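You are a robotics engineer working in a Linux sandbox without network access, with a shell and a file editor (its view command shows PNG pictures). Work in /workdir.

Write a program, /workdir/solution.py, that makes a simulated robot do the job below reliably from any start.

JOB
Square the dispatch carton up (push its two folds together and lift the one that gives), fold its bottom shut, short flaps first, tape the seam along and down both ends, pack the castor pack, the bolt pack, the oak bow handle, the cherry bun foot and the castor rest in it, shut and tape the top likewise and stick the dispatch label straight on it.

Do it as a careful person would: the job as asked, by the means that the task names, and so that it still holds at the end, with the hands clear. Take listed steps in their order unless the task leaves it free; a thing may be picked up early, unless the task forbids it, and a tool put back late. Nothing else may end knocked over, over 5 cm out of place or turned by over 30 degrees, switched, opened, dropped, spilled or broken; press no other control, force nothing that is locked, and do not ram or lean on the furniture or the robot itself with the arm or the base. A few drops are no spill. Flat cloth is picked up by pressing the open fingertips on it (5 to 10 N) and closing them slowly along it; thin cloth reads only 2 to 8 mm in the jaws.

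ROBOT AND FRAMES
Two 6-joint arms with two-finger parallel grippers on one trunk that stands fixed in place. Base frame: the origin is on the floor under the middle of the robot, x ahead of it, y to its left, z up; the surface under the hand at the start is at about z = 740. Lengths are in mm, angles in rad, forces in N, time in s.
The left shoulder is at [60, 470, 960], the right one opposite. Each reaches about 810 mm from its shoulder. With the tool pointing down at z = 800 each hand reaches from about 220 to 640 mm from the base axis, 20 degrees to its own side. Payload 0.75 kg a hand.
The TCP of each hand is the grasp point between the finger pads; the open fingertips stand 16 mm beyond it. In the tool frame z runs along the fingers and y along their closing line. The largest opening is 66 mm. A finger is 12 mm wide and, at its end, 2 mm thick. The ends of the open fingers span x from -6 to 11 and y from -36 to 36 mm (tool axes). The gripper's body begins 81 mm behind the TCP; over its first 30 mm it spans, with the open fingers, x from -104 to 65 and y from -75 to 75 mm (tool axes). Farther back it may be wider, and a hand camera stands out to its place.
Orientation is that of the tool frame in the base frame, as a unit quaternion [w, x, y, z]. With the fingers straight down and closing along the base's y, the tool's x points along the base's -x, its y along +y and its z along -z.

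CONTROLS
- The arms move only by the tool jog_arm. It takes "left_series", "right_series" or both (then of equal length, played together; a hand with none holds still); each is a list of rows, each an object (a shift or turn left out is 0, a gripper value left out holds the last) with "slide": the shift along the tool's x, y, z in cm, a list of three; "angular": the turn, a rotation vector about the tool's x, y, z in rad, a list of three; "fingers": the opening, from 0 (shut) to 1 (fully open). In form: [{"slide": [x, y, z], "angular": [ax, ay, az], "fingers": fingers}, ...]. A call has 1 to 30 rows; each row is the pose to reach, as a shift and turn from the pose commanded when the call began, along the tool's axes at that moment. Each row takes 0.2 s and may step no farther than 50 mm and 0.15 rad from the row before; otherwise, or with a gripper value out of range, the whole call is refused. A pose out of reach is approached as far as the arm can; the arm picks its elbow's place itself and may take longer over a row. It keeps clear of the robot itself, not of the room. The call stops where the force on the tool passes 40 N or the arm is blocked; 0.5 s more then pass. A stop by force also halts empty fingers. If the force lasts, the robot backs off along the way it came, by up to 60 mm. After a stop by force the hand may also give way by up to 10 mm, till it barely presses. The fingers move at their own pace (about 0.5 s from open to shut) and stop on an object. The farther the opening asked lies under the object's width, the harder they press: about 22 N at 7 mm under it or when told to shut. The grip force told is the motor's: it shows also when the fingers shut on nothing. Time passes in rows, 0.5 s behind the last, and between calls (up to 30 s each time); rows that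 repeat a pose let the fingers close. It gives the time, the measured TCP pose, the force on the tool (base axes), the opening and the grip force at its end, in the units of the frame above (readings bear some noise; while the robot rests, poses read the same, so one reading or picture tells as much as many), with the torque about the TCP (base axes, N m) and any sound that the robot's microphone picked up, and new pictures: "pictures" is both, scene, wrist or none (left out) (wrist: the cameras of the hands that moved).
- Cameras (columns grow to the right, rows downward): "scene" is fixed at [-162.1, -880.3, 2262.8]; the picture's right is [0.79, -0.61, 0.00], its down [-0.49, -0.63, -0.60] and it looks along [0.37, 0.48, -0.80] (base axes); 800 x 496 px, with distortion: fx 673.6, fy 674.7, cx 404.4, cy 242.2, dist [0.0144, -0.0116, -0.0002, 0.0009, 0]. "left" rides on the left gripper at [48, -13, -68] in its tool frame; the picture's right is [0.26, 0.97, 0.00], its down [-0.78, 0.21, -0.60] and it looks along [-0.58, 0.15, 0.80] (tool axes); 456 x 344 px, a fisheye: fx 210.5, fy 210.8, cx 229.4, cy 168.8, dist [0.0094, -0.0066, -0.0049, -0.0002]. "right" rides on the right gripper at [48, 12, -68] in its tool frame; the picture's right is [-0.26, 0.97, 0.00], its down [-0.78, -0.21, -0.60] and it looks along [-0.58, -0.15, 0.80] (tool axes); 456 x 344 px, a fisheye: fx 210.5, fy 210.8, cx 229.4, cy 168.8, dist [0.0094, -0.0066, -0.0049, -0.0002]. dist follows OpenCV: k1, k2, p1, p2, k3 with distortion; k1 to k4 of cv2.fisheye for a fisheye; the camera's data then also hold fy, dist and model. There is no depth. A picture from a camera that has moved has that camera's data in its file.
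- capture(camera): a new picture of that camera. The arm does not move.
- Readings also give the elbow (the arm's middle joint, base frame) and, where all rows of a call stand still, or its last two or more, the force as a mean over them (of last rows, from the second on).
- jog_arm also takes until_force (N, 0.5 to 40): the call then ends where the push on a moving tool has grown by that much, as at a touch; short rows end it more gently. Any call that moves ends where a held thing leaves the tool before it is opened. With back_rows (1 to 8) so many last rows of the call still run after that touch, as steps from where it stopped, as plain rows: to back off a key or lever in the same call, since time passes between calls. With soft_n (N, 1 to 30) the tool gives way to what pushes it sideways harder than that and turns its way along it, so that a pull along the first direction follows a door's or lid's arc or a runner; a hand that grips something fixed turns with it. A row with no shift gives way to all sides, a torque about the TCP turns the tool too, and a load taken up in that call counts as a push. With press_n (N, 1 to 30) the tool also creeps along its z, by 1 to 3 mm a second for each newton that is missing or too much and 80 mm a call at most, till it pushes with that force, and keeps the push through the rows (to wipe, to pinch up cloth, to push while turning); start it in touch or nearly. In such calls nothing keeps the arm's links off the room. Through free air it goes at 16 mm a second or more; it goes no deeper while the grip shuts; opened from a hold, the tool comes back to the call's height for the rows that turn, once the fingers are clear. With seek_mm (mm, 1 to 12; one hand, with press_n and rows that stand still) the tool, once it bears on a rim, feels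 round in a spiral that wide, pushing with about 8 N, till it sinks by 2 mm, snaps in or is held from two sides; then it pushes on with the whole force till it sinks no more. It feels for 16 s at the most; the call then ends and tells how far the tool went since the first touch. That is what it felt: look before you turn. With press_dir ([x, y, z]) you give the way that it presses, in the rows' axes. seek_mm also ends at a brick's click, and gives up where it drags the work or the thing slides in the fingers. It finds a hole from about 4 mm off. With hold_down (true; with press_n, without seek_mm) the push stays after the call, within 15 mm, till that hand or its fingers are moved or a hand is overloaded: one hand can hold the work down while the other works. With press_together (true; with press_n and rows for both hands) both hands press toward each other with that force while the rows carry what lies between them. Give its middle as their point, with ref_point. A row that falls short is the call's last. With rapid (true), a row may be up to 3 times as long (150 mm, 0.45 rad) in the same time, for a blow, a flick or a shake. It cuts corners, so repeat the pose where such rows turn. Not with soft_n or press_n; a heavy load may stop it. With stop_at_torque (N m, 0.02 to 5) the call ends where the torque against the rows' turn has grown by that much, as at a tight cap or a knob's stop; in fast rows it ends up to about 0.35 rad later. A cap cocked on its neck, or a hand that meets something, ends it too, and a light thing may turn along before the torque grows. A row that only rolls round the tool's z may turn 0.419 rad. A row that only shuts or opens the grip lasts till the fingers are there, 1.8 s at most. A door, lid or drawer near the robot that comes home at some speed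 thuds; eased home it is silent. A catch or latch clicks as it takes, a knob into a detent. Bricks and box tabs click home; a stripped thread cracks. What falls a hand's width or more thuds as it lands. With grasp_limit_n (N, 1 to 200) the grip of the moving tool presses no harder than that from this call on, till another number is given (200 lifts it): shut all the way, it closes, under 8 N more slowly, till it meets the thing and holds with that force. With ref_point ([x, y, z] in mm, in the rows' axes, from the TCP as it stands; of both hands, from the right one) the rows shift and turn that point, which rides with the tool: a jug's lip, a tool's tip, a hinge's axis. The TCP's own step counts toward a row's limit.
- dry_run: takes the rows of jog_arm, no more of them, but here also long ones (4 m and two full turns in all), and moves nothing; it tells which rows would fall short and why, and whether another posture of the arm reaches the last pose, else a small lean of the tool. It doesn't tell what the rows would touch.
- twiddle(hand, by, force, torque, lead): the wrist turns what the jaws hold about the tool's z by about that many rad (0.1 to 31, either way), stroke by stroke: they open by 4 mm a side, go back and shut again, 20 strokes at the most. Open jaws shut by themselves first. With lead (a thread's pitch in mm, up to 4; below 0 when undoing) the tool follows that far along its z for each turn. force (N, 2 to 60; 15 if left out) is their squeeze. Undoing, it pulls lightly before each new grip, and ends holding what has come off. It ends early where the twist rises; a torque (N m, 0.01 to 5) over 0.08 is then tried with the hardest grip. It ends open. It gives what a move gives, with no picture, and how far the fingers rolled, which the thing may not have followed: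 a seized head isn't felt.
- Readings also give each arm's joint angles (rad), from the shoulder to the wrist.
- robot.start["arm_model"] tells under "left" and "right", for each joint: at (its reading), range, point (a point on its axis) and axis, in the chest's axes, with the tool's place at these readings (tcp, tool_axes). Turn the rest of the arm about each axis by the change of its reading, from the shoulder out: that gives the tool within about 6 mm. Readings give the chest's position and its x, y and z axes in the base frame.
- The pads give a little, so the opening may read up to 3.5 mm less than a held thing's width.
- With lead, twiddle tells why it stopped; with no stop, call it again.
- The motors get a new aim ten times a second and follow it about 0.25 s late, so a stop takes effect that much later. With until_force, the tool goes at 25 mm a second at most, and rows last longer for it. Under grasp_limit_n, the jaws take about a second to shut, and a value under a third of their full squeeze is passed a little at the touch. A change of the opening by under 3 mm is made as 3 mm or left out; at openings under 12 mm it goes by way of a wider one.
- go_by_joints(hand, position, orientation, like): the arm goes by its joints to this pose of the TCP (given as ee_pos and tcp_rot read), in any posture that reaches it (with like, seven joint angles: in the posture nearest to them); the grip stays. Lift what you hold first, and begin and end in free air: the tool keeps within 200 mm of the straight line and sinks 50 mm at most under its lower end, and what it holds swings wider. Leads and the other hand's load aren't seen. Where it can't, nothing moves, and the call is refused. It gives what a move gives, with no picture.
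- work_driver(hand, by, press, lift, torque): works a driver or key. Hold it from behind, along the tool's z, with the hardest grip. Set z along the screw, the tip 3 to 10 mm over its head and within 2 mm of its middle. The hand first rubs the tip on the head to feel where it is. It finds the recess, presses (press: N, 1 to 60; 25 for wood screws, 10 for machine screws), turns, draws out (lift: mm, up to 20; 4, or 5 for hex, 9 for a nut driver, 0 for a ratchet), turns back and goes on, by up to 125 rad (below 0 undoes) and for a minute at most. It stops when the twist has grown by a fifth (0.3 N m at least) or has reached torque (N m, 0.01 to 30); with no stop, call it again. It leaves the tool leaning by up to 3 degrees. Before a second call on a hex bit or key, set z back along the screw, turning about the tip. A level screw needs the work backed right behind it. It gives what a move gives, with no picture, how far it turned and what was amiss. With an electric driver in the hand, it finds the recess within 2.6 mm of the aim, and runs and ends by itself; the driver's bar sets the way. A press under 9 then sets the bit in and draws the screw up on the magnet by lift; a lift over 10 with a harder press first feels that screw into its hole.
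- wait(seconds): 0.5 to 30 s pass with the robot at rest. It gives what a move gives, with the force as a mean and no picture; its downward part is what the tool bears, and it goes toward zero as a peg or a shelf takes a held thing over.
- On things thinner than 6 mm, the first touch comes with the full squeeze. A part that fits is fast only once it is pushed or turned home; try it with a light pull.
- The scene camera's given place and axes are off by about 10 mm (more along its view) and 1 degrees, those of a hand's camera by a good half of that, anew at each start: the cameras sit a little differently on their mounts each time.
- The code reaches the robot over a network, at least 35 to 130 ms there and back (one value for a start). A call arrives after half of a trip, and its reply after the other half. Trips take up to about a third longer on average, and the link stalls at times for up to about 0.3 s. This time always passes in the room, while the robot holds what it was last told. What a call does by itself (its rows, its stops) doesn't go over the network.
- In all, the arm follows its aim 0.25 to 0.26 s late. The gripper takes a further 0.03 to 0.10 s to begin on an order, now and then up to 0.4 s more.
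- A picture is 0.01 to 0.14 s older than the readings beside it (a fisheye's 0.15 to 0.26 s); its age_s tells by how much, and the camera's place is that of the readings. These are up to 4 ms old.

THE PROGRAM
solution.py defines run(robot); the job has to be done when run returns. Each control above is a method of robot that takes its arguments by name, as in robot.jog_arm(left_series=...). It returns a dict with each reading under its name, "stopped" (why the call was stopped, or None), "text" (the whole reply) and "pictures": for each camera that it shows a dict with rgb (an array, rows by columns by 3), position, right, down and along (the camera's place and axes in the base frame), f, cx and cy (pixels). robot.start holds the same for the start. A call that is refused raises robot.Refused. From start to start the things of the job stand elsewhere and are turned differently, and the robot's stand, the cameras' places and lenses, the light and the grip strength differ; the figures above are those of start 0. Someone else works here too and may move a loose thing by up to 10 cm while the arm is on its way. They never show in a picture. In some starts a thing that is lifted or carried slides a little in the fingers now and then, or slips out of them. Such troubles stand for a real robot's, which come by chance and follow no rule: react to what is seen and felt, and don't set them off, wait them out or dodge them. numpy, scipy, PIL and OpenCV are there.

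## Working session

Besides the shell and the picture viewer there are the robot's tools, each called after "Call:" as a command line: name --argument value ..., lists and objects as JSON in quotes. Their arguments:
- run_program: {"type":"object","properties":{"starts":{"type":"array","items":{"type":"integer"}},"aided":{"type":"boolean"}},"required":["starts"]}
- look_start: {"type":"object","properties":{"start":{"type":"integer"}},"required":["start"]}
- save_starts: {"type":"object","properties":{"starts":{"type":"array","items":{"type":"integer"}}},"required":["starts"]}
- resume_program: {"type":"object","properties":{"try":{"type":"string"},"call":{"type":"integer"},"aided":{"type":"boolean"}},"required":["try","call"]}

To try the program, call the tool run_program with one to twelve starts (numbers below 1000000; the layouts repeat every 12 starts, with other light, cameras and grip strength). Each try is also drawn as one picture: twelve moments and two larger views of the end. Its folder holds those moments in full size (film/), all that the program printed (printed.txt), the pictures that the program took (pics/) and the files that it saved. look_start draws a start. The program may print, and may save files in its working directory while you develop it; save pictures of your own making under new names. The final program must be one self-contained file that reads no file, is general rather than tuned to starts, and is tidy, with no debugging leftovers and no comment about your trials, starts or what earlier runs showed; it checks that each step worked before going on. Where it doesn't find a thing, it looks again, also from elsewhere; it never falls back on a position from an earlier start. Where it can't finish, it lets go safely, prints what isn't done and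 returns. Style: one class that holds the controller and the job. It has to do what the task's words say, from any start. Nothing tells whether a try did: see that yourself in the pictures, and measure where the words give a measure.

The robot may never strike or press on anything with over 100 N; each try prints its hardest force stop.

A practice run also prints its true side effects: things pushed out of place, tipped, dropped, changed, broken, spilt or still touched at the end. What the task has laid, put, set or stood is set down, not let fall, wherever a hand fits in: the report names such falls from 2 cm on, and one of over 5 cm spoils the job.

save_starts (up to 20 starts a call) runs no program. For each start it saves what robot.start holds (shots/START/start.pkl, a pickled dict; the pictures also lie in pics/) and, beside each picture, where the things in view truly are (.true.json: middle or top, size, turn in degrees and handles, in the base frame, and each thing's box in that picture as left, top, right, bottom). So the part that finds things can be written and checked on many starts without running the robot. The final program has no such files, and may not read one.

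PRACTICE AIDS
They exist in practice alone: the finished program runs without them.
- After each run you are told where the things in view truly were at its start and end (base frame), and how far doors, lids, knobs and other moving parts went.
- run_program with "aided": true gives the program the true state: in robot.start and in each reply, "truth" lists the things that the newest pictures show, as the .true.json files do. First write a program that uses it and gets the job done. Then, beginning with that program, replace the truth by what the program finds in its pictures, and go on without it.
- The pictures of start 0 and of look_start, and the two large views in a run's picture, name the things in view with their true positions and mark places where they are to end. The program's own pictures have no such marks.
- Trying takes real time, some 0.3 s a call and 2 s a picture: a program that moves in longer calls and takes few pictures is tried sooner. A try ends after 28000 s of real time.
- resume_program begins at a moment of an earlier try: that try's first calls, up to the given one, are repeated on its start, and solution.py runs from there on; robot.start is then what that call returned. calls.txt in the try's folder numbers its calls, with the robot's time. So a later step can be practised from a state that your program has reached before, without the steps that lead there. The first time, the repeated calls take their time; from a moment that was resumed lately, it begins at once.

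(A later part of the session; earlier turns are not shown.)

```bash
cd /workdir && cat dev/p3.py dev/p4.py
```

```text
    # ------------------------------------------------------------ squaring up

    def at_fold(self, y, z, lean, push=(0, 0), opening=0):
        """The right-hand fingertip on the line along which the flat carton is pushed."""
        C = Rz(self.flat[2])
        tip = vec(-25, y + opening / 2 * cosd(lean), z + opening / 2 * sind(lean))
        return at_tip(vec(*self.flat[:2], TABLE) + C @ tip, C @ Rx(lean) @ DOWN, opening, C @ vec(0, *push))

    def on_line(self, h):
        return (Rz(-self.flat[2]) @ (self.tip(h) - vec(*self.flat[:2], TABLE)))[1:]

    def break_folds(self, force):
        """Push the two folds together and lift the right one; tells whether it gave."""
        at = self.at_fold
        self.swing({"left": [at(140, 100, -30)], "right": [at(-303, 100, 20)]})
        self.move({"left": [at(133, 20, -30)], "right": [at(-301, 20, 20)]})
        self.move({"left": [at(128, 4, -30), at(128, 0, -30, (0, -4))],
                   "right": [at(-300, 4, 20), at(-300, 0, 20, (0, -4))]}, step=8)
        stop, low = self.on_line("left"), self.on_line("right")[1]
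        self.move({"left": [at(*stop, -30, (0, -0.7 * force))], "right": [at(-300, low + 8, 20)]}, step=10)
        fold = stop[0] - 413
        self.move({"left": [at(*stop, -30, (-0.8 * force, -0.7 * force))],
                   "right": [at(fold, low + 8, 20), at(fold, low + 8, 20, (force, 0)),
                             at(fold + 2, 25, 16, (force, 1)), at(fold + 5, 45, 2, (force, 1))]}, step=8)
        self.show('lift', 'lr')
        self.flat[:2] += (Rz(self.flat[2]) @ Y)[:2] * (self.on_line("left")[0] - 123)

        def raised(angle, push, lean):
            return at(-125 - WIDTH * cosd(angle), 7 + WIDTH * sind(angle), lean, (push, 0))

        self.move({"left": [at(123, stop[1], -30, (-6, -8))],
                   "right": [raised(25, 10, 15), raised(40, 5, 25), raised(55, 3, 30)]}, step=15)
        self.show('55', 'r'); self.P(self.on_line("left"), self.on_line("right"))
        gave = 325 < self.on_line("left")[0] - self.on_line("right")[0] < 365
        self.move({"left": [at(123, stop[1], -30, (-2, -4))],
                   "right": [raised(40, 2, 25), raised(20, 0, 15), at(-305, 70, 12), at(-305, 100, 12)]}, step=20)
        return gave

    def bend_folds(self):
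        """Hook the raised fold and take it over the top and well past square, for it springs back."""
        at, lean = self.at_fold, 12
        low = self.on_line("left")[1]

        def hook(angle, push=(0, 0), slid=0, up=0, back=0):
            tipped = np.interp(angle, [110, 160], [lean, 0])
            hang = FULL_OPEN * sind(tipped)
            y = -LENGTH / 2 - WIDTH * cosd(angle) - BOARD * min(1, 1 / np.tan(np.radians(angle / 2)))
            y += hang * (np.tan(np.radians(tipped)) - np.tan(np.radians(max(0, angle - 90))))
            return at(y + slid - back, 7 + WIDTH * sind(angle) - hang + up, tipped, push, FULL_OPEN)

        shift = max(range(-70, -171, -10), key=lambda slid: slid / 1000 + min(
            self.posture("left", [at(123 + slid, 0, -42)])[0], self.posture("right", [hook(133, slid=slid)])[0]))
        self.move({"right": [hook(12, up=60, back=15), hook(12, back=15), hook(12)]}, step=20)
        self.move({"left": [at(123, low, -30, (-6, -6))],
                   "right": [hook(13, (8, 0)), hook(20, (8, 0)), hook(40, (7, 0)), hook(55, (6, -1))]}, step=15)
        self.show('hook55', 'r')
        slides = [(angle, np.interp(angle, [55, 90], [0, shift])) for angle in (65, 75, 85, 90)]
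        self.move({"left": [at(123 + slid, low + 2, np.interp(angle, [55, 80], [-30, -42]), (-4, 0))
                            for angle, slid in slides],
                   "right": [hook(angle, (4, -3), slid) for angle, slid in slides]}, step=15)
        self.move({"right": [hook(90, (2, -8), shift)]}, step=15)
        self.show('90', 'lr')
        self.move({"left": [at(180 + shift, 20, -42), at(100, 100, -42), at(200, 150, -30)]})
        self.move({"right": [hook(angle, (0, -5), shift) for angle in np.linspace(90, 133, 6)]}, step=20)
        self.show('133', 'r')
        self.call("wait", seconds=15)
        self.move({"right": [hook(angle, (0, -2), shift) for angle in (125, 115, 105, 97)]
                   + [hook(95, slid=shift, up=40, back=15), hook(95, slid=shift - 60, up=70)]}, step=25)
        self.box = vec(*(self.flat[:2] + shift * (Rz(self.flat[2]) @ Y)[:2]), self.flat[2] + 90)
        self.roll = 90

    # ------------------------------------------------------------ carrying the carton

    def both(self, *ways, **options):
        """Move through waypoints that are each given for the same hands."""
        return self.move({h: [w[h] for w in ways] for h in ways[0]}, **options)

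    def carry(self, stages, spot, tilt, opening, force=7):
        """Press both hands on the end walls, at a spot (across, up), and take the carton through
        stages (middle, heading, roll about the seam, push downward)."""
        def hand(h, spin, stage, force=0, out=0, up=0):
            middle, head, roll, down = stage
            a, b, c = (Rz(head) @ Rx(roll)).T
            inward = -SIDE[h] * a
            R = axes(inward * cosd(tilt) + c * sind(tilt), spin * np.cross(c, inward))
            if not opening:
                R = Rz(min(0, 110 - head)) @ R
            tip = middle - inward * (LENGTH / 2 + 3 + out) + spot[0] * b + spot[1] * c + up * Z
            return at_tip(tip, R, opening, force * inward - down * Z)

        def route(h, spin):
            return [hand(h, spin, stages[0], out=35, up=50)] + [hand(h, spin, stage) for stage in stages]

        def merit(h, spin):
            lowest = min((p + HAND_OUTLINE @ R.T)[:, 2].min() for p, R, *_ in route(h, spin))
            return self.posture(h, route(h, spin))[0] + min(0, lowest - TABLE - 55) / 100

        def hands(stage, **how):
            return {h: hand(h, spins[h], stage, **how) for h in HANDS}

        spins = {h: max((1, -1), key=lambda spin: merit(h, spin)) for h in HANDS}
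        self.swing({h: route(h, spins[h]) for h in HANDS})
        self.both(hands(stages[0], out=20))
        self.both(hands(stages[0]), hands(stages[0], force=force), step=10)
        self.show('squeeze', 'lr')
        self.both(*[hands(stage, force=force) for stage in stages[1:-1]], step=25)
        self.both(hands(stages[-1], force=force), step=8)
        self.show('down', 'lr')
        self.box = vec(*stages[-1][0][:2], stages[-1][1])
        self.both(hands(stages[-1]), hands(stages[-1], out=15), hands(stages[-1], out=30, up=40), step=15)

    def blend(self, place, k, height):
        """Middle and heading of the carton a part of the way to another place."""
        x, y, head = self.box + k * (place - self.box)
        return vec(x, y, TABLE + height), head

    def tumble(self, start, spot, tilt):
        """Tip the carton a quarter turn away from the robot, over an edge that stays on the
        table, and bring it back to MIDDLE."""
        edge = {90: vec(0, -88, REACH), 180: vec(0, 88, REACH), 270: vec(0, 88, -53)}[start]
        pivot = vec(440, MIDDLE[1], TABLE)
        arc = [(pivot - Rz(90) @ Rx(roll) @ edge, 90, roll) for roll in range(start, start + 91, 10)]
        before, after = arc[0][0][2] - TABLE, arc[-1][0][2] - TABLE
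        stages = [(*self.blend(vec(*arc[0][0][:2], 90), k, before + up), start, 0)
                  for k, up in ((0, 0), (0, 8), (0.5, 8), (1, 8))]
        stages += [(*stage, 1.5) for stage in arc]
        stages += [(vec(x, MIDDLE[1], TABLE + after + up), 90, start + 90, 0)
                   for x, up in ((arc[-1][0][0], 6), (MIDDLE[0], 6), (MIDDLE[0], 0))]
        self.carry(stages, spot, tilt, 44)
        self.roll = (start + 90) % 360

    def shift(self, place, force=7):
        """Slide the standing carton to another place."""
        spot, tilt = (-22, 8) if self.roll else (38, -14)
        stages = [(*self.blend(place, k, CENTRE_HEIGHT[self.roll] + up), self.roll, 0)
                  for k, up in ((0, 0), (0, 8), (0.33, 8), (0.67, 8), (1, 8), (1, 0))]
        self.carry(stages, (0, spot), tilt, 0, force)

    # ------------------------------------------------------------ flaps

    def finger(self, point, R, opening=0, push=(0, 0, 0)):
        """Fingertips at a point of the standing carton's frame (along, across, up)."""
        S = Rz(self.box[2])
        return at_tip(vec(*self.box[:2], TABLE) + S @ vec(*point), S @ R, opening, S @ vec(*push))

    def fold_short_flaps(self, seconds=4, far=160, first=0):
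        """Take both short flaps well past level, so that they spring back to it."""
        def at(angle, out=0, up=0, force=1):
            radius = np.interp(angle, [0, 90], [60, 48])
            along = LENGTH / 2 - radius * sind(angle) + 6 * cosd(angle) + out
            high = self.rim - 4 + radius * cosd(angle) + 6 * sind(angle) + up
            push = force * min(3.5, angle / 14)
            lean = np.interp(angle, [0, 90, 140, 160], [42, 32, 15, 3])
            return {h: self.finger((SIDE[h] * along, 0, high), leaning(90 + 90 * SIDE[h], lean, -135 * SIDE[h]), 0,
                                   (-SIDE[h] * push * cosd(angle), 0, -push * sind(angle))) for h in HANDS}

        ways = [at(first, 35, first / 2)] + [at(angle) for angle in range(first, far + 1, 10)]
        self.swing({h: [w[h] for w in ways] for h in HANDS})
        self.both(*ways[1:], step=15)
        self.call("wait", seconds=seconds)
        self.show('140', 'lr')
        self.both(at(115, force=0.5), at(90, 0, 10, 0), at(90, 20, 35, 0), at(90, 90, 110, 0), step=25)
        self.bends[int(not self.roll), 0] = 89

    def fold_long_flaps(self):
        """The right hand holds the carton by one long flap while the left creases the other, and
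        the left holds it down while the right creases its own."""
        def at(h, inward, up, angle=0, push=0):
            R = leaning(-90, 35, 90) if h == "right" else Rx(18) @ leaning(180, 30)
            return self.finger((SIDE[h] * 18, SIDE[h] * (inward - WIDTH / 2), self.rim + up), R, 0,
                               push * vec(0, SIDE[h] * cosd(angle), -sind(angle)))

        def hold(up, opening):
            return self.finger((-25, WIDTH / 2 + 2, self.rim + 58 + up), leaning(0, 0, 180), opening)

        def crease(h):
            for way in ((8, 66, 10, 3), (28, 64, 27, 3.7), (45, 53, 45, 3.7), (57, 38, 60, 3.7), (61, 22, 75, 4)):
                self.move({h: [at(h, *way)]}, step=15)
                self.show(way)
                self.make_up(h)
            self.move({h: [at(h, 60, 6, 90, 5), at(h, 60, 5, 90, 11)]}, step=10)
            self.show('flat', h[0])

        self.swing({"left": [at("left", -30, 125), at("left", 60, 5)], "right": [hold(70, 50), at("right", 60, 5)]})
        self.move({"left": [at("left", -25, 66)], "right": [hold(0, 50)]})
        self.grip({"right": 0}, 4)
        crease("left")
        self.move({"right": [hold(0, 30)] * 2 + [hold(45, 30), at("right", -35, 110), at("right", -25, 66)]})
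        crease("right")
        self.call("wait", seconds=3)
        self.trim = {h: np.zeros(6) for h in HANDS}
        self.move({h: [at(h, 55, 10, 90, 3), at(h, 35, 45), at(h, 0, 110)] for h in HANDS}, step=20)
        self.bends[int(not self.roll), 1] = 52
```

```bash
cd /workdir && cat dev/p5.py dev/p6.py
```

```text
    # ------------------------------------------------------------ taping

    def locate(self, cams, model, x, tint, span, turn):
        """Pose of a thing on the table within a span and a turn from x, and how well it fits."""
        if self.roll is not None:
            cams = [dict(cam, mask=cam["mask"] * ~fill(cam, self.solids, 5)) for cam in cams]
        if span > 40:
            x = search(cams, model, x, tint, span, np.arange(-turn, turn + 1, 8))
        x = search(cams, model, x, tint, 30, range(-8, 9, 4))
        return fit(cams, model, x, tint, vec(20, 20, 10), (8, 4, 3), 5)

    def find_thing(self, name, model, tint, places):
        """Look for a thing of the table's right part at one place after the other."""
        for x, y in places:
            eye = vec(np.clip(x - 40, 330, 500), y, 1090)
            cams = self.peek(vec(x, y, TABLE + 40), {"right": eye}, 18)
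            spot, share = max((self.locate(cams, model, vec(x + ahead, y, 0), tint, 120, 48)
                               for ahead in (-70, 70)), key=lambda found: found[1])
            self.P('   find', name, spot, share)
            if share > 0.65:
                return spot
        raise Trouble(f"the {name} was not found")

    def find_gun(self):
        return self.find_thing("tape gun", gun_solids, TAN, ((450, -350), (540, -330), (380, -400), (480, -480)))

    def take_gun(self):
        h, gun = "right", self.find_gun()

        def grasp():
            return vec(*gun[:2], TABLE + 27), leaning(gun[2], 20, 180)

        p, R = grasp()
        self.swing({h: [(p + 130 * Z - 10 * X, R, 50), (p, R)]}, hold=1)
        gun, share = self.locate([self.sight(h)], gun_solids, gun, TAN, 30, 0)
        self.P('   near', gun, share)
        p, R = self.gun_rest = grasp()
        self.move({h: [(p + 40 * Z - 14 * X, R), (p, R)]}, step=20)
        self.grip({h: 0}, 4)
        self.look(h)
        self.load[h] = (5.5, R.T @ Rz(gun[2]) @ vec(55, 20, 0))
        self.move({h: [(p + 30 * Z, R)]}, step=8)
        self.move({h: [(p + vec(0, -30, 200), R)]}, step=15)
        self.hold_gun_at(vec(0, 2, 68, 0))
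        self.measure_gun()

    @staticmethod
    def gun_in_tool(x):
        """Place and axes of the gripped gun: x tells how far it has slid ahead and across, and its
        angles to the fingers and to their pads."""
        A = Ry(x[2]) @ np.column_stack([Z, -Y, X]) @ Rz(x[3])
        return A @ vec(x[0], 0, x[1]), A

    def hold_gun_at(self, x):
        p, A = self.gun_in_tool(x)
        self.gun, self.gun_grip = (p + A @ ROLLER, A), x
        self.contact["right"], self.carried["right"] = self.gun[0], p + GUN_OUTLINE @ A.T

    def measure_gun(self):
        def model(x):
            p, A = self.gun_in_tool(x)
            return [p + solid @ A.T for solid in GUN]

        view = self.look("right")
        cam = dict(self.seat(view), mask=self.clear_part(view))
        x, share = max((fit([cam], model, self.gun_grip + (0, 0, turn, 0), TAN, vec(5, 5, 5, 2), (20, 10, 5), 3)
                        for turn in (0, -8, 8)), key=lambda found: found[1])
        self.P('   in hand', x, share); self.showgun('measured')

    def put_gun_back(self):
        h, (p, R) = "right", self.gun_rest
        self.swing({h: [(p + vec(0, -30, 200), R), (p, R)]})
        self.move({h: [(p + 40 * Z, R)]}, step=20)
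        self.move({h: [(p, R)]}, step=8)
        self.load[h], self.carried[h], self.contact[h] = None, [], np.zeros(3)
        self.grip({h: 0}, 2)
        self.grip({h: 50})
        self.move({h: [(p + 40 * Z - 14 * X, R), (p + 150 * Z - 30 * X, R)]}, step=20)

    def roller(self, along, up, lean, push=(0, 0)):
        """The gun with its roller over the seam; it leans forward and pushes (along, up)."""
        roller, A = self.gun
        S = Rz(self.box[2])
        R = S @ Rz(180) @ Ry(-lean) @ np.column_stack([-Z, X, -Y]) @ A.T
        p = vec(*self.box[:2], TABLE) + S @ vec(along, 0, self.rim + up)
        return p - R @ roller, R, 0, S @ vec(push[0], 0, push[1])

    def tape(self):
        """Up one end, along the seam and down the other end, where leaning the gun back cuts."""
        def astride(up, push=0):
            return self.finger((45 + up / 5, 0, self.rim + 6 + up), leaning(180, 33), FULL_OPEN, (0, 0, -push))

        def aside(up, push=0):
            return self.finger((45, -62, self.rim + 4 + up), Rx(35) @ leaning(180, 25), 0, (0, 0, -push))

        def roll(*ways, step=10):
            self.move({"right": [self.roller(*way) for way in ways]}, step=step)
            self.showgun(ways[-1])

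        self.swing({"left": [astride(85), astride(0), aside(0)]})
        self.move({"left": [astride(50)]})
        self.make_up("left")
        self.move({"left": [astride(30, 2), astride(0, 9), astride(0, 14)]}, step=10)
        self.bends[int(not self.roll)] = 90
        self.swing({"right": [self.roller(*way) for way in (
            (-200, 0, -35), (-135, -60, -35), (-120, 16, -5), (-60, 13, 20), (60, 13, 25), (135, -48, 62))]})
        self.measure_gun()
        roll((-160, -60, -35), step=20)
        roll((-135, -60, -35), (-135, -60, -35, (6, 0)))
        roll((-135, -50, -35, (6, 3)), (-135, 0, -25, (5, 3)), (-133, 14, -15, (4, 3)), (-120, 16, -5, (3, 0)))
        roll((-108, 13, 5, (3, -6)), (-90, 13, 15, (3, -14)), (-60, 13, 20, (3, -14)))
        self.move({"left": [astride(0), astride(20), aside(25), aside(5)]}, step=20)
        self.move({"left": [aside(0, 4), aside(0, 14)]}, step=10)
        roll((0, 13, 22, (3, -14)), (60, 13, 25, (3, -12)), (105, 13, 40, (3, -9)), step=15)
        roll((122, 13, 52, (3, -5)), (132, 9, 58, (1, -4)), (136, 0, 62, (-3, -3)), (135, -15, 62, (-5, -2)))
        roll((135, -48, 62, (-5, -2)))
        roll((135, -52, 45, (-4, -1)), (136, -52, 35, (-4, -1)))
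        roll((165, -50, 35), (185, 30, 35), step=20)
        self.trim["left"] = np.zeros(6)
        self.move({"left": [aside(0), aside(30), aside(120)]}, step=25)


    # ------------------------------------------------------------ packing

    def fit_item(self, cams, item, x, span):
        def model(x):
            return lying(item.shape, x)

        x = search(cams, model, x, item.tint, span, [0] if item.round else range(0, 180, 12))
        return fit(cams, model, x, item.tint, vec(20, 20, 0.1 if item.round else 20), (6, 3), 4)

    def survey(self, items):
        """Look over the table's left part till the first of these items is found."""
        spots, cams = grid(np.arange(200, 800, 8), np.arange(-150, 620, 8), [TABLE + 25]), []
        spots = spots[[gap(spot[None], self.box, self.bulk) > 15 for spot in spots]]
        self.spots = {}
        for target, eye in (((430, 330), (390, 330, 1100)), ((600, 260), (500, 260, 1080)),
                            ((350, 250), (330, 300, 1060)), ((480, 450), (420, 430, 1080)),
                            ((620, 80), (500, 180, 1100)), ((250, 120), (280, 220, 1080))):
            cam, = self.peek(vec(*target, TABLE), {"left": vec(*eye)}, 18)
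            cams.append(dict(cam, mask=cam["mask"] * ~fill(cam, self.solids, 5)))
            if len(cams) < 2:
                continue
            for item in items:
                score = np.max([sample(tinted(c["rgb"], item.tint, 2) * c["mask"], project(c, spots))
                                for c in cams], 0)
                found = [(None, 0.66 - 0.03 * len(cams))]
                while len(found) < 12 and score.max() > 35:
                    peak = spots[score.argmax()]
                    score[np.linalg.norm(spots - peak, axis=1) < 45] = 0
                    found.append(self.fit_item(cams, item, np.r_[peak[:2], 0], item.size[0] / 2))
                self.spots[item.name] = max(found, key=lambda f: f[1])[0]
            if self.spots[items[0].name] is not None:
                return
        raise Trouble(f"the {items[0].name} was not found")

    def best_grasp(self, item, spot):
        """How good the best grasp of an item is, its two poses above and round the item, and where
        the middle of the item's underside then lies in the tool."""
        high = 10 + min(12, item.size[2] / 3)
        others = [(self.spots[other.name], other.size * (0.5, 0.5, 1)) for other in ITEMS
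                  if other is not item and self.spots.get(other.name) is not None]
        options = []
        for head in spot[2] + np.arange(0, 360, 20 if item.round else 180):
            for side in (0,) if item.round else (0, -12, 12):
                R = Rz(head) @ Rx(side) @ leaning(0, item.lean)
                p = vec(*spot[:2], TABLE + high) - 6 * R[:, 2]
                ways, hand = [(p - 75 * R[:, 2], R), (p, R)], p + HAND_OUTLINE @ R.T
                room = min([20, gap(hand, self.box, self.bulk), *(gap(hand, *other) for other in others)])
                merit = self.posture("left", ways)[0]
                options.append((merit - abs(side) / 200 + (room - 20) / 100, merit > 0.03, ways))
        _, possible, ways = max(options, key=lambda option: option[0] + option[1])
        return possible, ways, 6 * Z - high * leaning(0, item.lean)[2]

    def pull_closer(self, item, spot, far):
        """Bring an item from the edge of the reach to where the hand can take it from above: a pack
        that lies crosswise is raked by its far edge, anything else is gripped."""
        h, out = "left", heading(spot[:2] - shoulder("left")[:2])
        askew = 0 if item.round else wrap(spot[2] - out, 180)
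        rake = item.size[1] > 30 and abs(askew) > 50
        turn = wrap(askew + 90, 180) if rake else askew - np.clip(askew, -30, 30) * (item.size[1] < 30)
        ahead, back = Rz(out + turn) @ X, -far * Rz(out) @ X
        tip = vec(*spot[:2], TABLE + 12) + rake * (ahead * (item.size[1] / 2 + 4) + (item.size[2] - 12) * Z)
        for lean in range(12, 41, 2):
            R = Rz(out + turn) @ Rx(-min(10, lean - 12) * sind(turn)) @ leaning(0, lean)
            if self.posture(h, [at_tip(tip + 45 * Z, R), at_tip(tip, R)])[0] > 0.05:
                break
        self.P('pull', item.name, rake, lean, turn, far)
        opening, push = (36, -4 * Z) if rake else (FULL_OPEN, None)
        self.swing({h: [at_tip(tip + 90 * Z - 25 * ahead, R, opening), at_tip(tip, R), at_tip(tip + back, R)]})
        self.move({h: [at_tip(tip + 45 * Z, R)]}, step=20)
        self.move({h: [at_tip(tip, R, opening, push)]}, step=12)
        if not rake:
            self.grip({h: 0}, 4)
        self.move({h: [at_tip(tip + back, R, None, push)]}, step=12)
        self.grip({h: opening})
        self.move({h: [at_tip(tip + back + 90 * Z, R)]}, step=20)
        self.spots[item.name] = spot + back

    def pick(self, item):
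        """Take an item; gives the middle of its underside in the tool, or None when that failed."""
        h, spot = "left", self.spots[item.name]
        for _ in range(4):
            possible, ways, sole = self.best_grasp(item, spot)
            if not possible:
                home = unit(shoulder(h) * (1, 1, 0) - spot * (1, 1, 0))
                far = next((far for far in range(10, 200, 10) if self.best_grasp(item, spot + far * home)[0]), 150)
                self.pull_closer(item, spot, far + 15)
                spot = self.spots[item.name]
                continue
            self.swing({h: [(*ways[0], FULL_OPEN), ways[1]]}, hold=1)
            before = spot
            spot, share = self.fit_item([self.sight(h)], item, spot, 36)
            if share < 0.45:
                return None
            if norm(spot[:2] - before[:2]) < 15:
                break
        possible, (above, (p, R)), sole = self.best_grasp(item, spot)
        if not possible or norm(rotvec(R @ self.goal[h][1].T)) > 1:
            self.spots[item.name] = spot
            return None
        self.move({h: [above, (p, R)]}, step=15)
        self.show('at', 'l')
        self.grip({h: 0}, 4)
        self.carried[h] = sole + grid([-55, 55], [-25, 25], [0])
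        self.move({h: [(p + 60 * Z, R)]}, step=15)
        return sole if self.width(h) > 6 else None

    def stow(self, item, sole):
        """Set the held item down in the carton; tells whether it was still in the hand there."""
        h, (along, across, base), half = "left", item.place, item.size[1] / 2
        rail = vec(0, 0, -96) - sole
        tilt = min(range(36), key=lambda t: abs(norm(rail) * sind(t) + half * (1 - cosd(t)) - abs(across)))

        def way(k, up, opening=0):
            R = Rx(k * tilt * np.sign(across)) @ leaning(180, 12 + k * (item.lean - 12))
            bottom = vec(k * along, -(R @ rail)[1], FLOOR + base + half * sind(tilt) + up)
            return self.finger(bottom + R @ (TIP * Z - sole), R, opening)

        over = self.rim + FLAP + 20 - base
        p, R = self.goal[h][:2]
        home = shoulder(h)[:2] - p[:2]
        self.move({h: [(vec(*(p[:2] + unit(home) * max(0, norm(home) - 480)), way(0, over)[0][2]), R)]}, step=25)
        self.fit_box([self.sight("right")])
        self.swing({h: [way(0, over), way(1, 0)]})
        self.move({h: [way(1, 95 - base)]}, step=15)
        self.show('rim', 'l')
        self.make_up(h)
        self.move({h: [way(1, 20), way(1, -3)]}, step=10)
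        self.show('down', 'l'); self.P('   ', tilt, IT(self))
        held = self.width(h) > 6
        opening = min(FULL_OPEN, self.width(h) + 12)
        self.grip({h: opening})
        self.carried[h] = []
        self.move({h: [way(1, 50, opening), way(1, 95 - base, opening), way(0, over, opening)]}, step=15)
        self.trim[h] = np.zeros(6)
        self.show(item.name); self.P('   ', IT(self))
        return held

    def pack(self):
        for k, item in enumerate(ITEMS):
            for attempt in range(5):
                if attempt or self.spots.get(item.name) is None:
                    self.survey(ITEMS[k:])
                sole = self.pick(item)
                if sole is not None and self.stow(item, sole):
                    break
                self.carried["left"] = []
            else:
                raise Trouble(f"the {item.name} could not be packed")
            self.spots[item.name] = None
```

```bash
cd /workdir && cat dev/e0.py dev/e.py dev/zdev.py dev/mock.py; cat dev/mk.sh; cat dev/lg
```

```text
    def init_job(self): pass
    def showgun(s,tag): G(s,tag,False)
    def showfit(s,cams,model,best):
        if s.mock: return
        s.P('   fit',s.n,best[0],'q%.2f'%best[1],'err',best[0][:3]-s.truebox() if 'carton' in s.T() and any(k+' wall' in s.T() for k in('left','right','back')) else None,*[fit([c],model,best[0],TAN,vec(30,30,10,.1))[0][:3]-best[0][:3] for c in cams if len(cams)>1])
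def see(s,tag):
    s.call('capture',camera='scene'); s.show(tag)
def G(s,tag,pic=True):
    h='right'
    if pic: s.call('capture',camera='scene')
    g=s.truth.get('red tape gun',dict(centre=(0,0,0),handles=[(1,1,1)])); p,R=s.pose(h); c=R.T@(vec(*g['centre'])-p); k=R.T@(vec(*g['handles'][0])-p)
    tb=s.tb
    d=c-k; u=unit(d*vec(1,0,1)); tw=np.degrees(np.arctan2(-d[1],norm(d[[0,2]])))-10.8
    ut=u*cosd(tw)-Y*sind(tw); vt=-Y*cosd(tw)-u*sind(tw); rt=k+236*ut-33*vt
    s.show(tag); s.P('   gam %.1f tw %.1f'%(np.degrees(np.arctan2(u[0],u[2])),tw),'roller',Rz(-tb[2])@(vec(*g['handles'][0])+R@(rt-k)-vec(*tb[:2],TABLE+s.rim)),'F',Rz(-s.box[2])@s.force(h),[(n,t['centre'],t.get('size')) for n,t in s.T().items() if 'tape' in n and 'gun' not in n])
    if s.mock: u=vec(sind(67),0,cosd(67)); rt=180*u+33*Y
    return rt, np.column_stack([u,-Y,np.cross(u,-Y)])
def IT(s):
    try: b=s.truebox()
    except Exception: return 'no box'
    S=Rz(b[2]); return ' | '.join(f"{n.split()[-1][0]+n[0]} {(S.T@(vec(*t['centre'])-vec(*b[:2],TABLE))).round().astype(int).tolist()} y{wrap(t['yaw']-b[2],180):.0f} t{t['tilt']}" for n,t in s.T().items() if n in [i.name for i in ITEMS] and norm(vec(*t['centre'][:2])-s.box[:2])<150)
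def exp(s):
    s.take_gun()
    pass
    s.tape(); s.measure_gun()
    s.put_gun_back(); s.find_box(); s.show('taped')

import pickle, os, sys, traceback, time
np.set_printoptions(precision=1, suppress=True, linewidth=200)
GUNS={6:(462,-372,-2)}
class Dev(CartonJob):
    mock=property(lambda s:type(s.robot).__name__=='Mock')
    def T(s): return {k:t for k,t in s.truth.items() if t['t']==s.now['t']}
    def ang(s):
        T=s.T(); return next((T[k]['now'] if k!='back wall' else 180-T[k]['now'] for k in('left wall','right wall','back wall') if k in T),-1)
    def __init__(s,robot):
        s.n=0; s.f=open('log.txt','w'); s.rec=[]; s.quiet=False; s.vn=0; s.robot=robot; s.now=dict(robot.start); s.truth={}
        if s.now['t']>0:
            sn=[pickle.load(open(f,'rb')) for f in open('/workdir/dev/resume.txt').read().split()[-6:][::-1]]
            d=lambda x:abs(x[0]['t']-s.now['t'])+sum(norm(vec(*x[0][h+'_ee_pos'])-s.now[h+'_ee_pos']) for h in HANDS)
            sn=min(sn,key=d); s.contact={h:np.zeros(3) for h in HANDS}; s.rack=0.; s.spots={}; s.__dict__.update({k:v for k,v in sn[1].items() if k not in('rim','bulk')}); s.P('resumed',s.n,round(d(sn),1))
        else: super().__init__(robot)
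        s.upd(robot.start)
    def upd(s,r):
        for t in r.get('truth') or []: s.truth[t['name'].replace('dispatch ','').replace('carton ','')]=dict(t,t=s.now['t'])
    def fit_box(s,*a,**k): return True if s.mock else super().fit_box(*a,**k)
    def fit_item(s,cams,item,x,*a):
        if not s.mock:
            r=super().fit_item(cams,item,x,*a); t=s.T().get(item.name)
            if t and r[1]>.55 and len(cams)==1: s.P('   item',s.n,item.name[:8],r[0],'q%.2f'%r[1],'err',r[0][:2]-t['centre'][:2],'%.1f'%wrap(r[0][2]-t['yaw'],180))
            return r
        t=s.truth[item.name]; return s.__dict__.get('pulled',{}).get(item.name,vec(*t['centre'][:2],t['yaw'])),1
    def locate(s,cams,model,x,*a):
        if not s.mock: return super().locate(cams,model,x,*a)
        if model is gun_solids: return vec(*GUNS[s.layout]),1
        t=s.truth['label']; return vec(*t['centre'][:2],t['yaw']+90),1
    layout=6
    @property
    def tb(s):
        try: s._tb=s.truebox()
        except Exception: pass
        return s.__dict__.get('_tb',s.box)
    def pull_closer(s,item,spot,far):
        super().pull_closer(item,spot,far); s.__dict__.setdefault('pulled',{})[item.name]=spot+np.r_[unit(shoulder('left')[:2]-spot[:2])*far,0]
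    def width(s,h): return max(30,super().width(h)) if s.mock and len(s.carried[h]) else super().width(h)
    def truebox(s):
        if s.mock: return s.box
        T=s.T(); c=vec(*T['carton']['centre'][:2]); a=Rz(T['carton']['yaw'])@X; hd=s.box[2]+wrap(heading(a)-s.box[2],180); n=(Rz(hd)@Y)[:2]
        w=[vec(*T[k]['centre'][:2]) for k in('left wall','right wall','back wall') if k in T]
        n=n*np.sign((w[0]-c)@n); m=c+87*n
        if 'back wall' in T: m=(c+T['back wall']['centre'][:2])/2
        return vec(*(m+s.gauge),hd)
    gauge=vec(0,0)
    def snap(s):
        if s.mock: return
        d={k:v for k,v in s.__dict__.items() if k not in('robot','f','rec','now') and not callable(v)}
        os.makedirs('snaps',exist_ok=True); pickle.dump(({k:v for k,v in s.now.items() if k!='pictures'},d),open('snaps/%d.pkl'%s.n,'wb'))
    def P(s,*a): print(*a,file=s.f,flush=True)
    def call(s,name,**a):
        r=super().call(name,**a); s.n+=1; s.upd(r); s.rec.append({k:v for k,v in r.items() if k!='pictures'})
        extra=[l for l in r['text'].split('\n') if l and not l.startswith(('left_','right_','t:','chest')) and 'joints allow' not in l and 'stops so far' not in l]
        if extra and name!='capture': s.P('  >>',s.n,' | '.join(extra)[:150])
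        return r
    def as_view(s,h,pic):
        v=super().as_view(h,pic); v['truth']={k:t for k,t in s.truth.items() if t['t']==s.now['t']}; v['n']=s.n
        os.makedirs('views',exist_ok=True); pickle.dump((v,s.offset,s.mount),open('views/%03d_%s.pkl'%(s.n,h[0]),'wb'))
        return v
    def tr(s):
        T={k:t for k,t in s.truth.items() if t['t']==s.now['t']}; o=''
        if 'carton' in T: c=T['carton']; o+=f"C{c['centre']} y{c['yaw']} t{c['tilt']} "
        o+='a=%.1f '%s.ang()
        for k,t in sorted(T.items()):
            if 'now' in t and 'wall' not in k and abs(t['now'])>2: o+=''.join(w[0]+(w[1] if w in('back','bottom') else '') for w in k.split()[:2])+f"={t['now']:.0f} "
        return o.replace('.0','')
    def show(s,tag='',hs=()):
        o=f'[{s.n}] {tag} t={s.now["t"]:.1f} '+s.tr()
        for h in hs:
            h={'l':'left','r':'right'}[h[0]]
            p,R=s.pose(h); c,C=s.goal[h][:2]
            o+=f'\n    {h[0]} p={p} e={p-c} re={np.degrees(rotvec(R@C.T))} F={s.force(h)} g={s.width(h)}'
        s.P(o); s.snap()
    def play(s,*a,**k):
        ok=super().play(*a,**k)
        if s.mock: s.P('  mock',s.n,*[f'{h[0]}:{np.degrees(s.plan[h]).round().astype(int).tolist()} m{np.degrees(joint_margin(s.plan[h])):.0f}' for h in a[0]])
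        if ok: s.rec[-1]['cmd']=dict(s.sent)
        return ok
def run(robot):
    s=Dev(robot); t=time.time()
    try: exp(s)
    except Exception: s.P('Traceback',*[f'{f.name}:{f.lineno}' for f in traceback.extract_tb(sys.exc_info()[2])],repr(sys.exc_info()[1]))
    s.P('real %.0f s, sim %.0f s'%(time.time()-t,s.now['t'])); pickle.dump(s.rec,open('rec.pkl','wb'))
"""mock.py START | mock.py RUNDIR CALL : kinematics only"""
import sys,os,pickle,json,glob,numpy as np
sys.path.insert(0,'/workdir'); import solution as S
from scipy.spatial.transform import Rotation as Rot
class Refused(Exception): pass
class Mock:
    mock=True; Refused=Refused
    def __init__(s,a):
        k=a[0] if len(a)==1 else str(int(a[0].rstrip('/').split('start')[-1].split('_')[0])%12)
        s.start=pickle.load(open(f'/workdir/shots/{k}/start.pkl','rb')); s.pics=s.start['pictures']
        s.start['truth']=list({t['name']:t for f in glob.glob(f'/workdir/shots/{k}/pics/*.true.json') for t in json.load(open(f))['things']}.values())
        s.cmd={}; s.seat={}
        for h in S.HANDS:
            p,R=s.pose(h); c=s.pics[h]; s.seat[h]=(R.T@(c['position']-p),R.T@np.array([c['right'],c['down'],c['along']]).T)
        if len(a)>1: f=f'{a[0]}/snaps/{a[1]}.pkl'; open('/workdir/dev/resume.txt','a').write(f+'\n'); sn=pickle.load(open(f,'rb')); s.start={**sn[0],'pictures':{}}
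        s.now=dict(s.start); s.cmd={h:s.pose(h) for h in S.HANDS}
        if len(a)>1: s.cmd=dict(sn[1]['sent'])
    def pose(s,h):
        w,x,y,z=s.start[h+'_tcp_rot']; return np.array(s.start[h+'_ee_pos']),Rot.from_quat([x,y,z,w]).as_matrix()
    def put(s,h,p,R,q=None):
        q=S.CartonJob.nearest(h,p,R,np.delete(np.array(s.now[h+'_joint angles']),2) if q is None else q,False)
        x,y,z,w=Rot.from_matrix(R).as_quat(); s.now.update({h+'_ee_pos':list(p),h+'_tcp_rot':[w,x,y,z],h+'_joint angles':list(np.insert(q,2,0))})
    def out(s,dt,**k): s.now['t']+=dt; return {**s.now,'stopped':None,'text':'','pictures':{},**k}
    def jog_arm(s,**a):
        for h in S.HANDS:
            rows=a.get(h+'_series')
            if not rows: continue
            assert len(rows)<=30; n=len(rows); p0,R0=last=s.cmd[h]
            for r in rows:
                p,R=p0+R0@np.array(r['slide'])*10,R0@S.rot(r['angular'])
                assert S.norm(p-last[0])<=50 and S.norm(S.rotvec(R@last[1].T))<=.15; last=p,R; s.put(h,p,R); s.now[h+'_grip_width']=r['fingers']*66
            s.cmd[h]=last
        return s.out(.2*n+.6)
    def go_by_joints(s,hand,position,orientation,like):
        w,x,y,z=orientation; s.cmd[hand]=np.array(position),Rot.from_quat([x,y,z,w]).as_matrix(); s.put(hand,*s.cmd[hand],np.delete(np.array(like),2)); return s.out(2)
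    def wait(s,seconds): return s.out(seconds)
    def capture(s,camera):
        c=dict(s.pics[camera])
        if camera in s.cmd:
            p,R=s.cmd[camera]; c['position']=p+R@s.seat[camera][0]; c['right'],c['down'],c['along']=(R@s.seat[camera][1]).T
        return {'stopped':None,'text':'','pictures':{camera:c}}
a=[os.path.abspath(sys.argv[1]),sys.argv[2]] if len(sys.argv)>2 else sys.argv[1:]
m=Mock(a); os.makedirs('/tmp/mock',exist_ok=True); os.chdir('/tmp/mock'); S.run(m)
t=open('log.txt').read(); print(t[t.index('Traceback'):] if 'Traceback' in t else t.split('\n')[-2])
#!/bin/bash
cd /workdir/dev; cat p?.py e0.py ${1:-e.py} zdev.py > ../solution.py; python3 -m py_compile ../solution.py && echo ok
#!/bin/bash
d=${1:-$(/workdir/dev/L)}; sed 's/a=89\.. //; s/[a-z]*bo=90 //g; s/\[ */[/g; s/  */ /g; s/\. / /g; s/\.\]/]/g' $d/log.txt | cut -c1-260
```

```bash
cd /workdir && cat /tmp/t7.py; cat dev/e_tape.py; cat dev/e_gun.py; cat dev/e_full.py
```

```text
import sys; sys.path.insert(0,'/workdir/dev')
from vlib import *
s=Dev.__new__(Dev); s.contact={}; s.carried={}; s.hold_gun_at(vec(0,2,68,0))
W=[(-200,0,-35),(-135,-60,-35),(-135,0,-25),(-120,16,-5),(-90,13,15),(-60,13,20),(0,13,22),(60,13,25),(105,13,40),(122,13,52),(136,0,62),(135,-48,62),(136,-52,35),(185,30,35)]
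def path(box,roll,W=W,n=6):
    s.box=vec(*box); s.roll=roll; out=[]
    P=[s.roller(*(vec(*a)+(vec(*b)-vec(*a))*k/n)) for a,b in zip(W,W[1:]) for k in range(n)]
    for q in inverse('right',*P[0][:2]):
        Q=[]
        for p in P: q=s.nearest('right',p[0],p[1],q,False); Q.append(q)
        out.append(np.array(Q))
    return out
if __name__=='__main__':
  for roll in (180,0):
    for Q in path(BENCH,roll)[:1]:
        print(roll); print(np.degrees(Q[::6]).round().astype(int).T)
  for box in ((425,-75,135),(400,-75,135),(450,-75,135),(425,-40,135),(425,-100,135),(425,-75,125),(425,-75,145),(425,-75,155),(400,-50,145),(450,-50,145)):
    print(box,[[(round(np.degrees(min(map(joint_margin,Q)))),round(np.degrees(np.abs(Q[:,4]).min())),round(np.degrees(np.abs(np.diff(Q[:,3])).max()))) for Q in path(box,roll)] for roll in (180,0)])

    def init_job(self): pass
def see(s,tag):
    s.call('capture',camera='scene'); s.show(tag); s.box=s.truebox(); s.P('   box',s.box)
def G(s,tag,pic=True):
    h='right'
    if pic: s.call('capture',camera='scene')
    g=s.truth['red tape gun']; p,R=s.pose(h); c=R.T@(vec(*g['centre'])-p); k=R.T@(vec(*g['handles'][0])-p)
    d=c-k; u=unit(d*vec(1,0,1)); tw=np.degrees(np.arctan2(-d[1],norm(d[[0,2]])))-10.8
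    ut=u*cosd(tw)-Y*sind(tw); vt=-Y*cosd(tw)-u*sind(tw); rt=k+236*ut-33*vt
    s.show(tag,'r'); s.P('   k',k,'gam %.1f tw %.1f'%(np.degrees(np.arctan2(u[0],u[2])),tw),'roller',Rz(-s.box[2])@(p+R@rt-vec(*s.box[:2],927)),'F',Rz(-s.box[2])@s.force(h),[(n,t['centre'],t.get('size')) for n,t in s.T().items() if 'tape' in n and 'gun' not in n])
    if s.mock: u=vec(sind(67),0,cosd(67)); rt=180*u+33*Y
    return rt, np.column_stack([u,-Y,np.cross(u,-Y)])
def roller(s,a,z,b,push=(0,0),across=0,rim=187):
    r,A=s.gun; S=Rz(s.box[2]); R=S@Rz(180)@Ry(-b)@np.column_stack([-Z,X,-Y])@A.T
    return vec(*s.box[:2],TABLE+rim+z)+S@vec(a,across,0)-R@r,R,0,S@vec(push[0],0,push[1])
def exp(s):
    h='right'; s.gun=G(s,'before'); s.contact[h]=s.gun[0]
    def go(tag,*w,step=10): s.move({h:[roller(s,*x) for x in w]},step=step); G(s,tag,False)
    go('press',(-135,-55,-35),(-135,-55,-35,(6,0)))
    go('edge',(-135,-45,-35,(6,3)),(-135,0,-25,(5,3)))
    go('round',(-133,14,-15,(4,3)),(-120,16,-5,(3,0)))
    go('top',(-108,13,5,(3,-6)),(-90,13,15,(3,-14)))
    go('top',(-60,13,20,(3,-14)))
    s.call('capture',camera='scene'); s.look('left')
    side=lambda up,push=0:s.finger((45,-62,191+up),Rx(35)@leaning(180,25),0,(0,0,-push))
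    s.move({'left':[s.astride(187,45,0),s.astride(187,45,20),side(25),side(5)]},step=20); s.show('off','l')
    s.move({'left':[side(0,4),side(0,14)]},step=10); s.show('side','l')
    go('top',(0,13,25,(3,-14)),(60,13,25,(3,-14)),step=15)
    go('top',(105,13,30,(3,-12)),step=15)
    s.call('capture',camera='scene'); s.look('left')
    go('corner',(122,13,38,(3,-6)),(132,9,45,(1,-5)))
    go('corner',(136,0,50,(-3,-4)),(135,-15,55,(-6,-3)))
    go('wall',(135,-58,55,(-6,-3)))
    s.call('capture',camera='scene'); s.look('left')

    def init_job(self): pass
def see(s,tag):
    s.call('capture',camera='scene'); s.show(tag); s.box=s.truebox(); s.P('   box',s.box)
def G(s,tag,pic=True):
    h='right'
    if pic: s.call('capture',camera='scene')
    g=s.truth['red tape gun']; p,R=s.pose(h); c=R.T@(vec(*g['centre'])-p); k=R.T@(vec(*g['handles'][0])-p)
    d=c-k; u=unit(d*vec(1,0,1)); tw=np.degrees(np.arctan2(-d[1],norm(d[[0,2]])))-10.8
    s.show(tag,'r'); s.P('   gun tilt',g['tilt'],'handle in tool',k,'gam %.1f twist %.1f'%(np.degrees(np.arctan2(u[0],u[2])),tw),[(n,t['centre'],t.get('size')) for n,t in s.T().items() if 'tape' in n and 'gun' not in n])
    if s.mock: u=vec(sind(67),0,cosd(67)); k=-56*u
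    return k*vec(1,0,1)+236*u+33*Y, np.column_stack([u,-Y,np.cross(u,-Y)])
def exp(s):
    see(s,'bench')
    s.fold_long_flaps(187); see(s,'long')
    if not s.mock and min(s.truth[k+' bottom flap']['now'] for k in('back','front'))<48: return
    h='right'; g=s.truth['red tape gun']; C=Rz(g['yaw']); c=vec(*g['centre'][:2],767); p=c+C@vec(-38,-18,0); R=leaning(g['yaw'],20,180)
    s.swing({h:[(p+130*Z-30*X,R,50),(p,R)]}); s.move({h:[(p+40*Z-14*X,R),(p,R)]},step=20)
    s.grip({h:0},4); s.load[h]=(5.5,R.T@(C@vec(55,20,0)))
    s.move({h:[(p+30*Z,R)]},step=8)
    s.move({h:[(p+vec(0,-30,200),R)]},step=15); s.gun=G(s,'200')
    r,A=s.gun; s.carried[h]=[r+A@vec(u,v,w) for u,v in((11,-11),(-105,112),(-50,60),(-160,60),(-295,33)) for w in(-29,29)]; s.contact[h]=r
    s.hold_shut(187); see(s,'shut')
    s.bulk=vec(125,90,200)
    s.swing({h:[roller(s,-190,-20,-35),roller(s,135,-55,55)]}); s.move({h:[roller(s,-160,-55,-35)]}); s.gun=G(s,'before')
    s.look('right'); s.look('left')
def roller(s,a,z,b,push=(0,0),across=0,rim=187):
    r,A=s.gun; S=Rz(s.box[2]); R=S@Rz(180)@Ry(-b)@np.column_stack([-Z,X,-Y])@A.T
    return vec(*s.box[:2],TABLE+rim+z)+S@vec(a,across,0)-R@r,R,0,S@vec(push[0],0,push[1])

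    def init_job(self): pass
def cal(s):
    if s.n==0:
        if s.mock: c=s.truth['carton'] if 'carton' in s.truth else dict(centre=[440,40],yaw=-90); s.flat=vec(*c['centre'][:2],c['yaw']+90)
        else: s.flat=s.calibrate()
        s.show('cal'); s.P(s.flat,*[np.degrees(x) for x in s.offset.values()])
def see(s,tag):
    s.call('capture',camera='scene'); s.show(tag); s.box=s.truebox(); s.P('   box',s.box)
def exp(s):
    cal(s)
    if not s.mock: c=s.truth['carton']; s.box=vec(*c['centre'][:2],c['yaw']+180)
    s.stand_up(); see(s,'stood')
    if not s.mock and s.truth['carton']['tilt']<80: return
    s.fold_short_flaps(187); see(s,'short')
    s.shift(BENCH,187); see(s,'bench')
    s.fold_long_flaps(187); see(s,'long')
```

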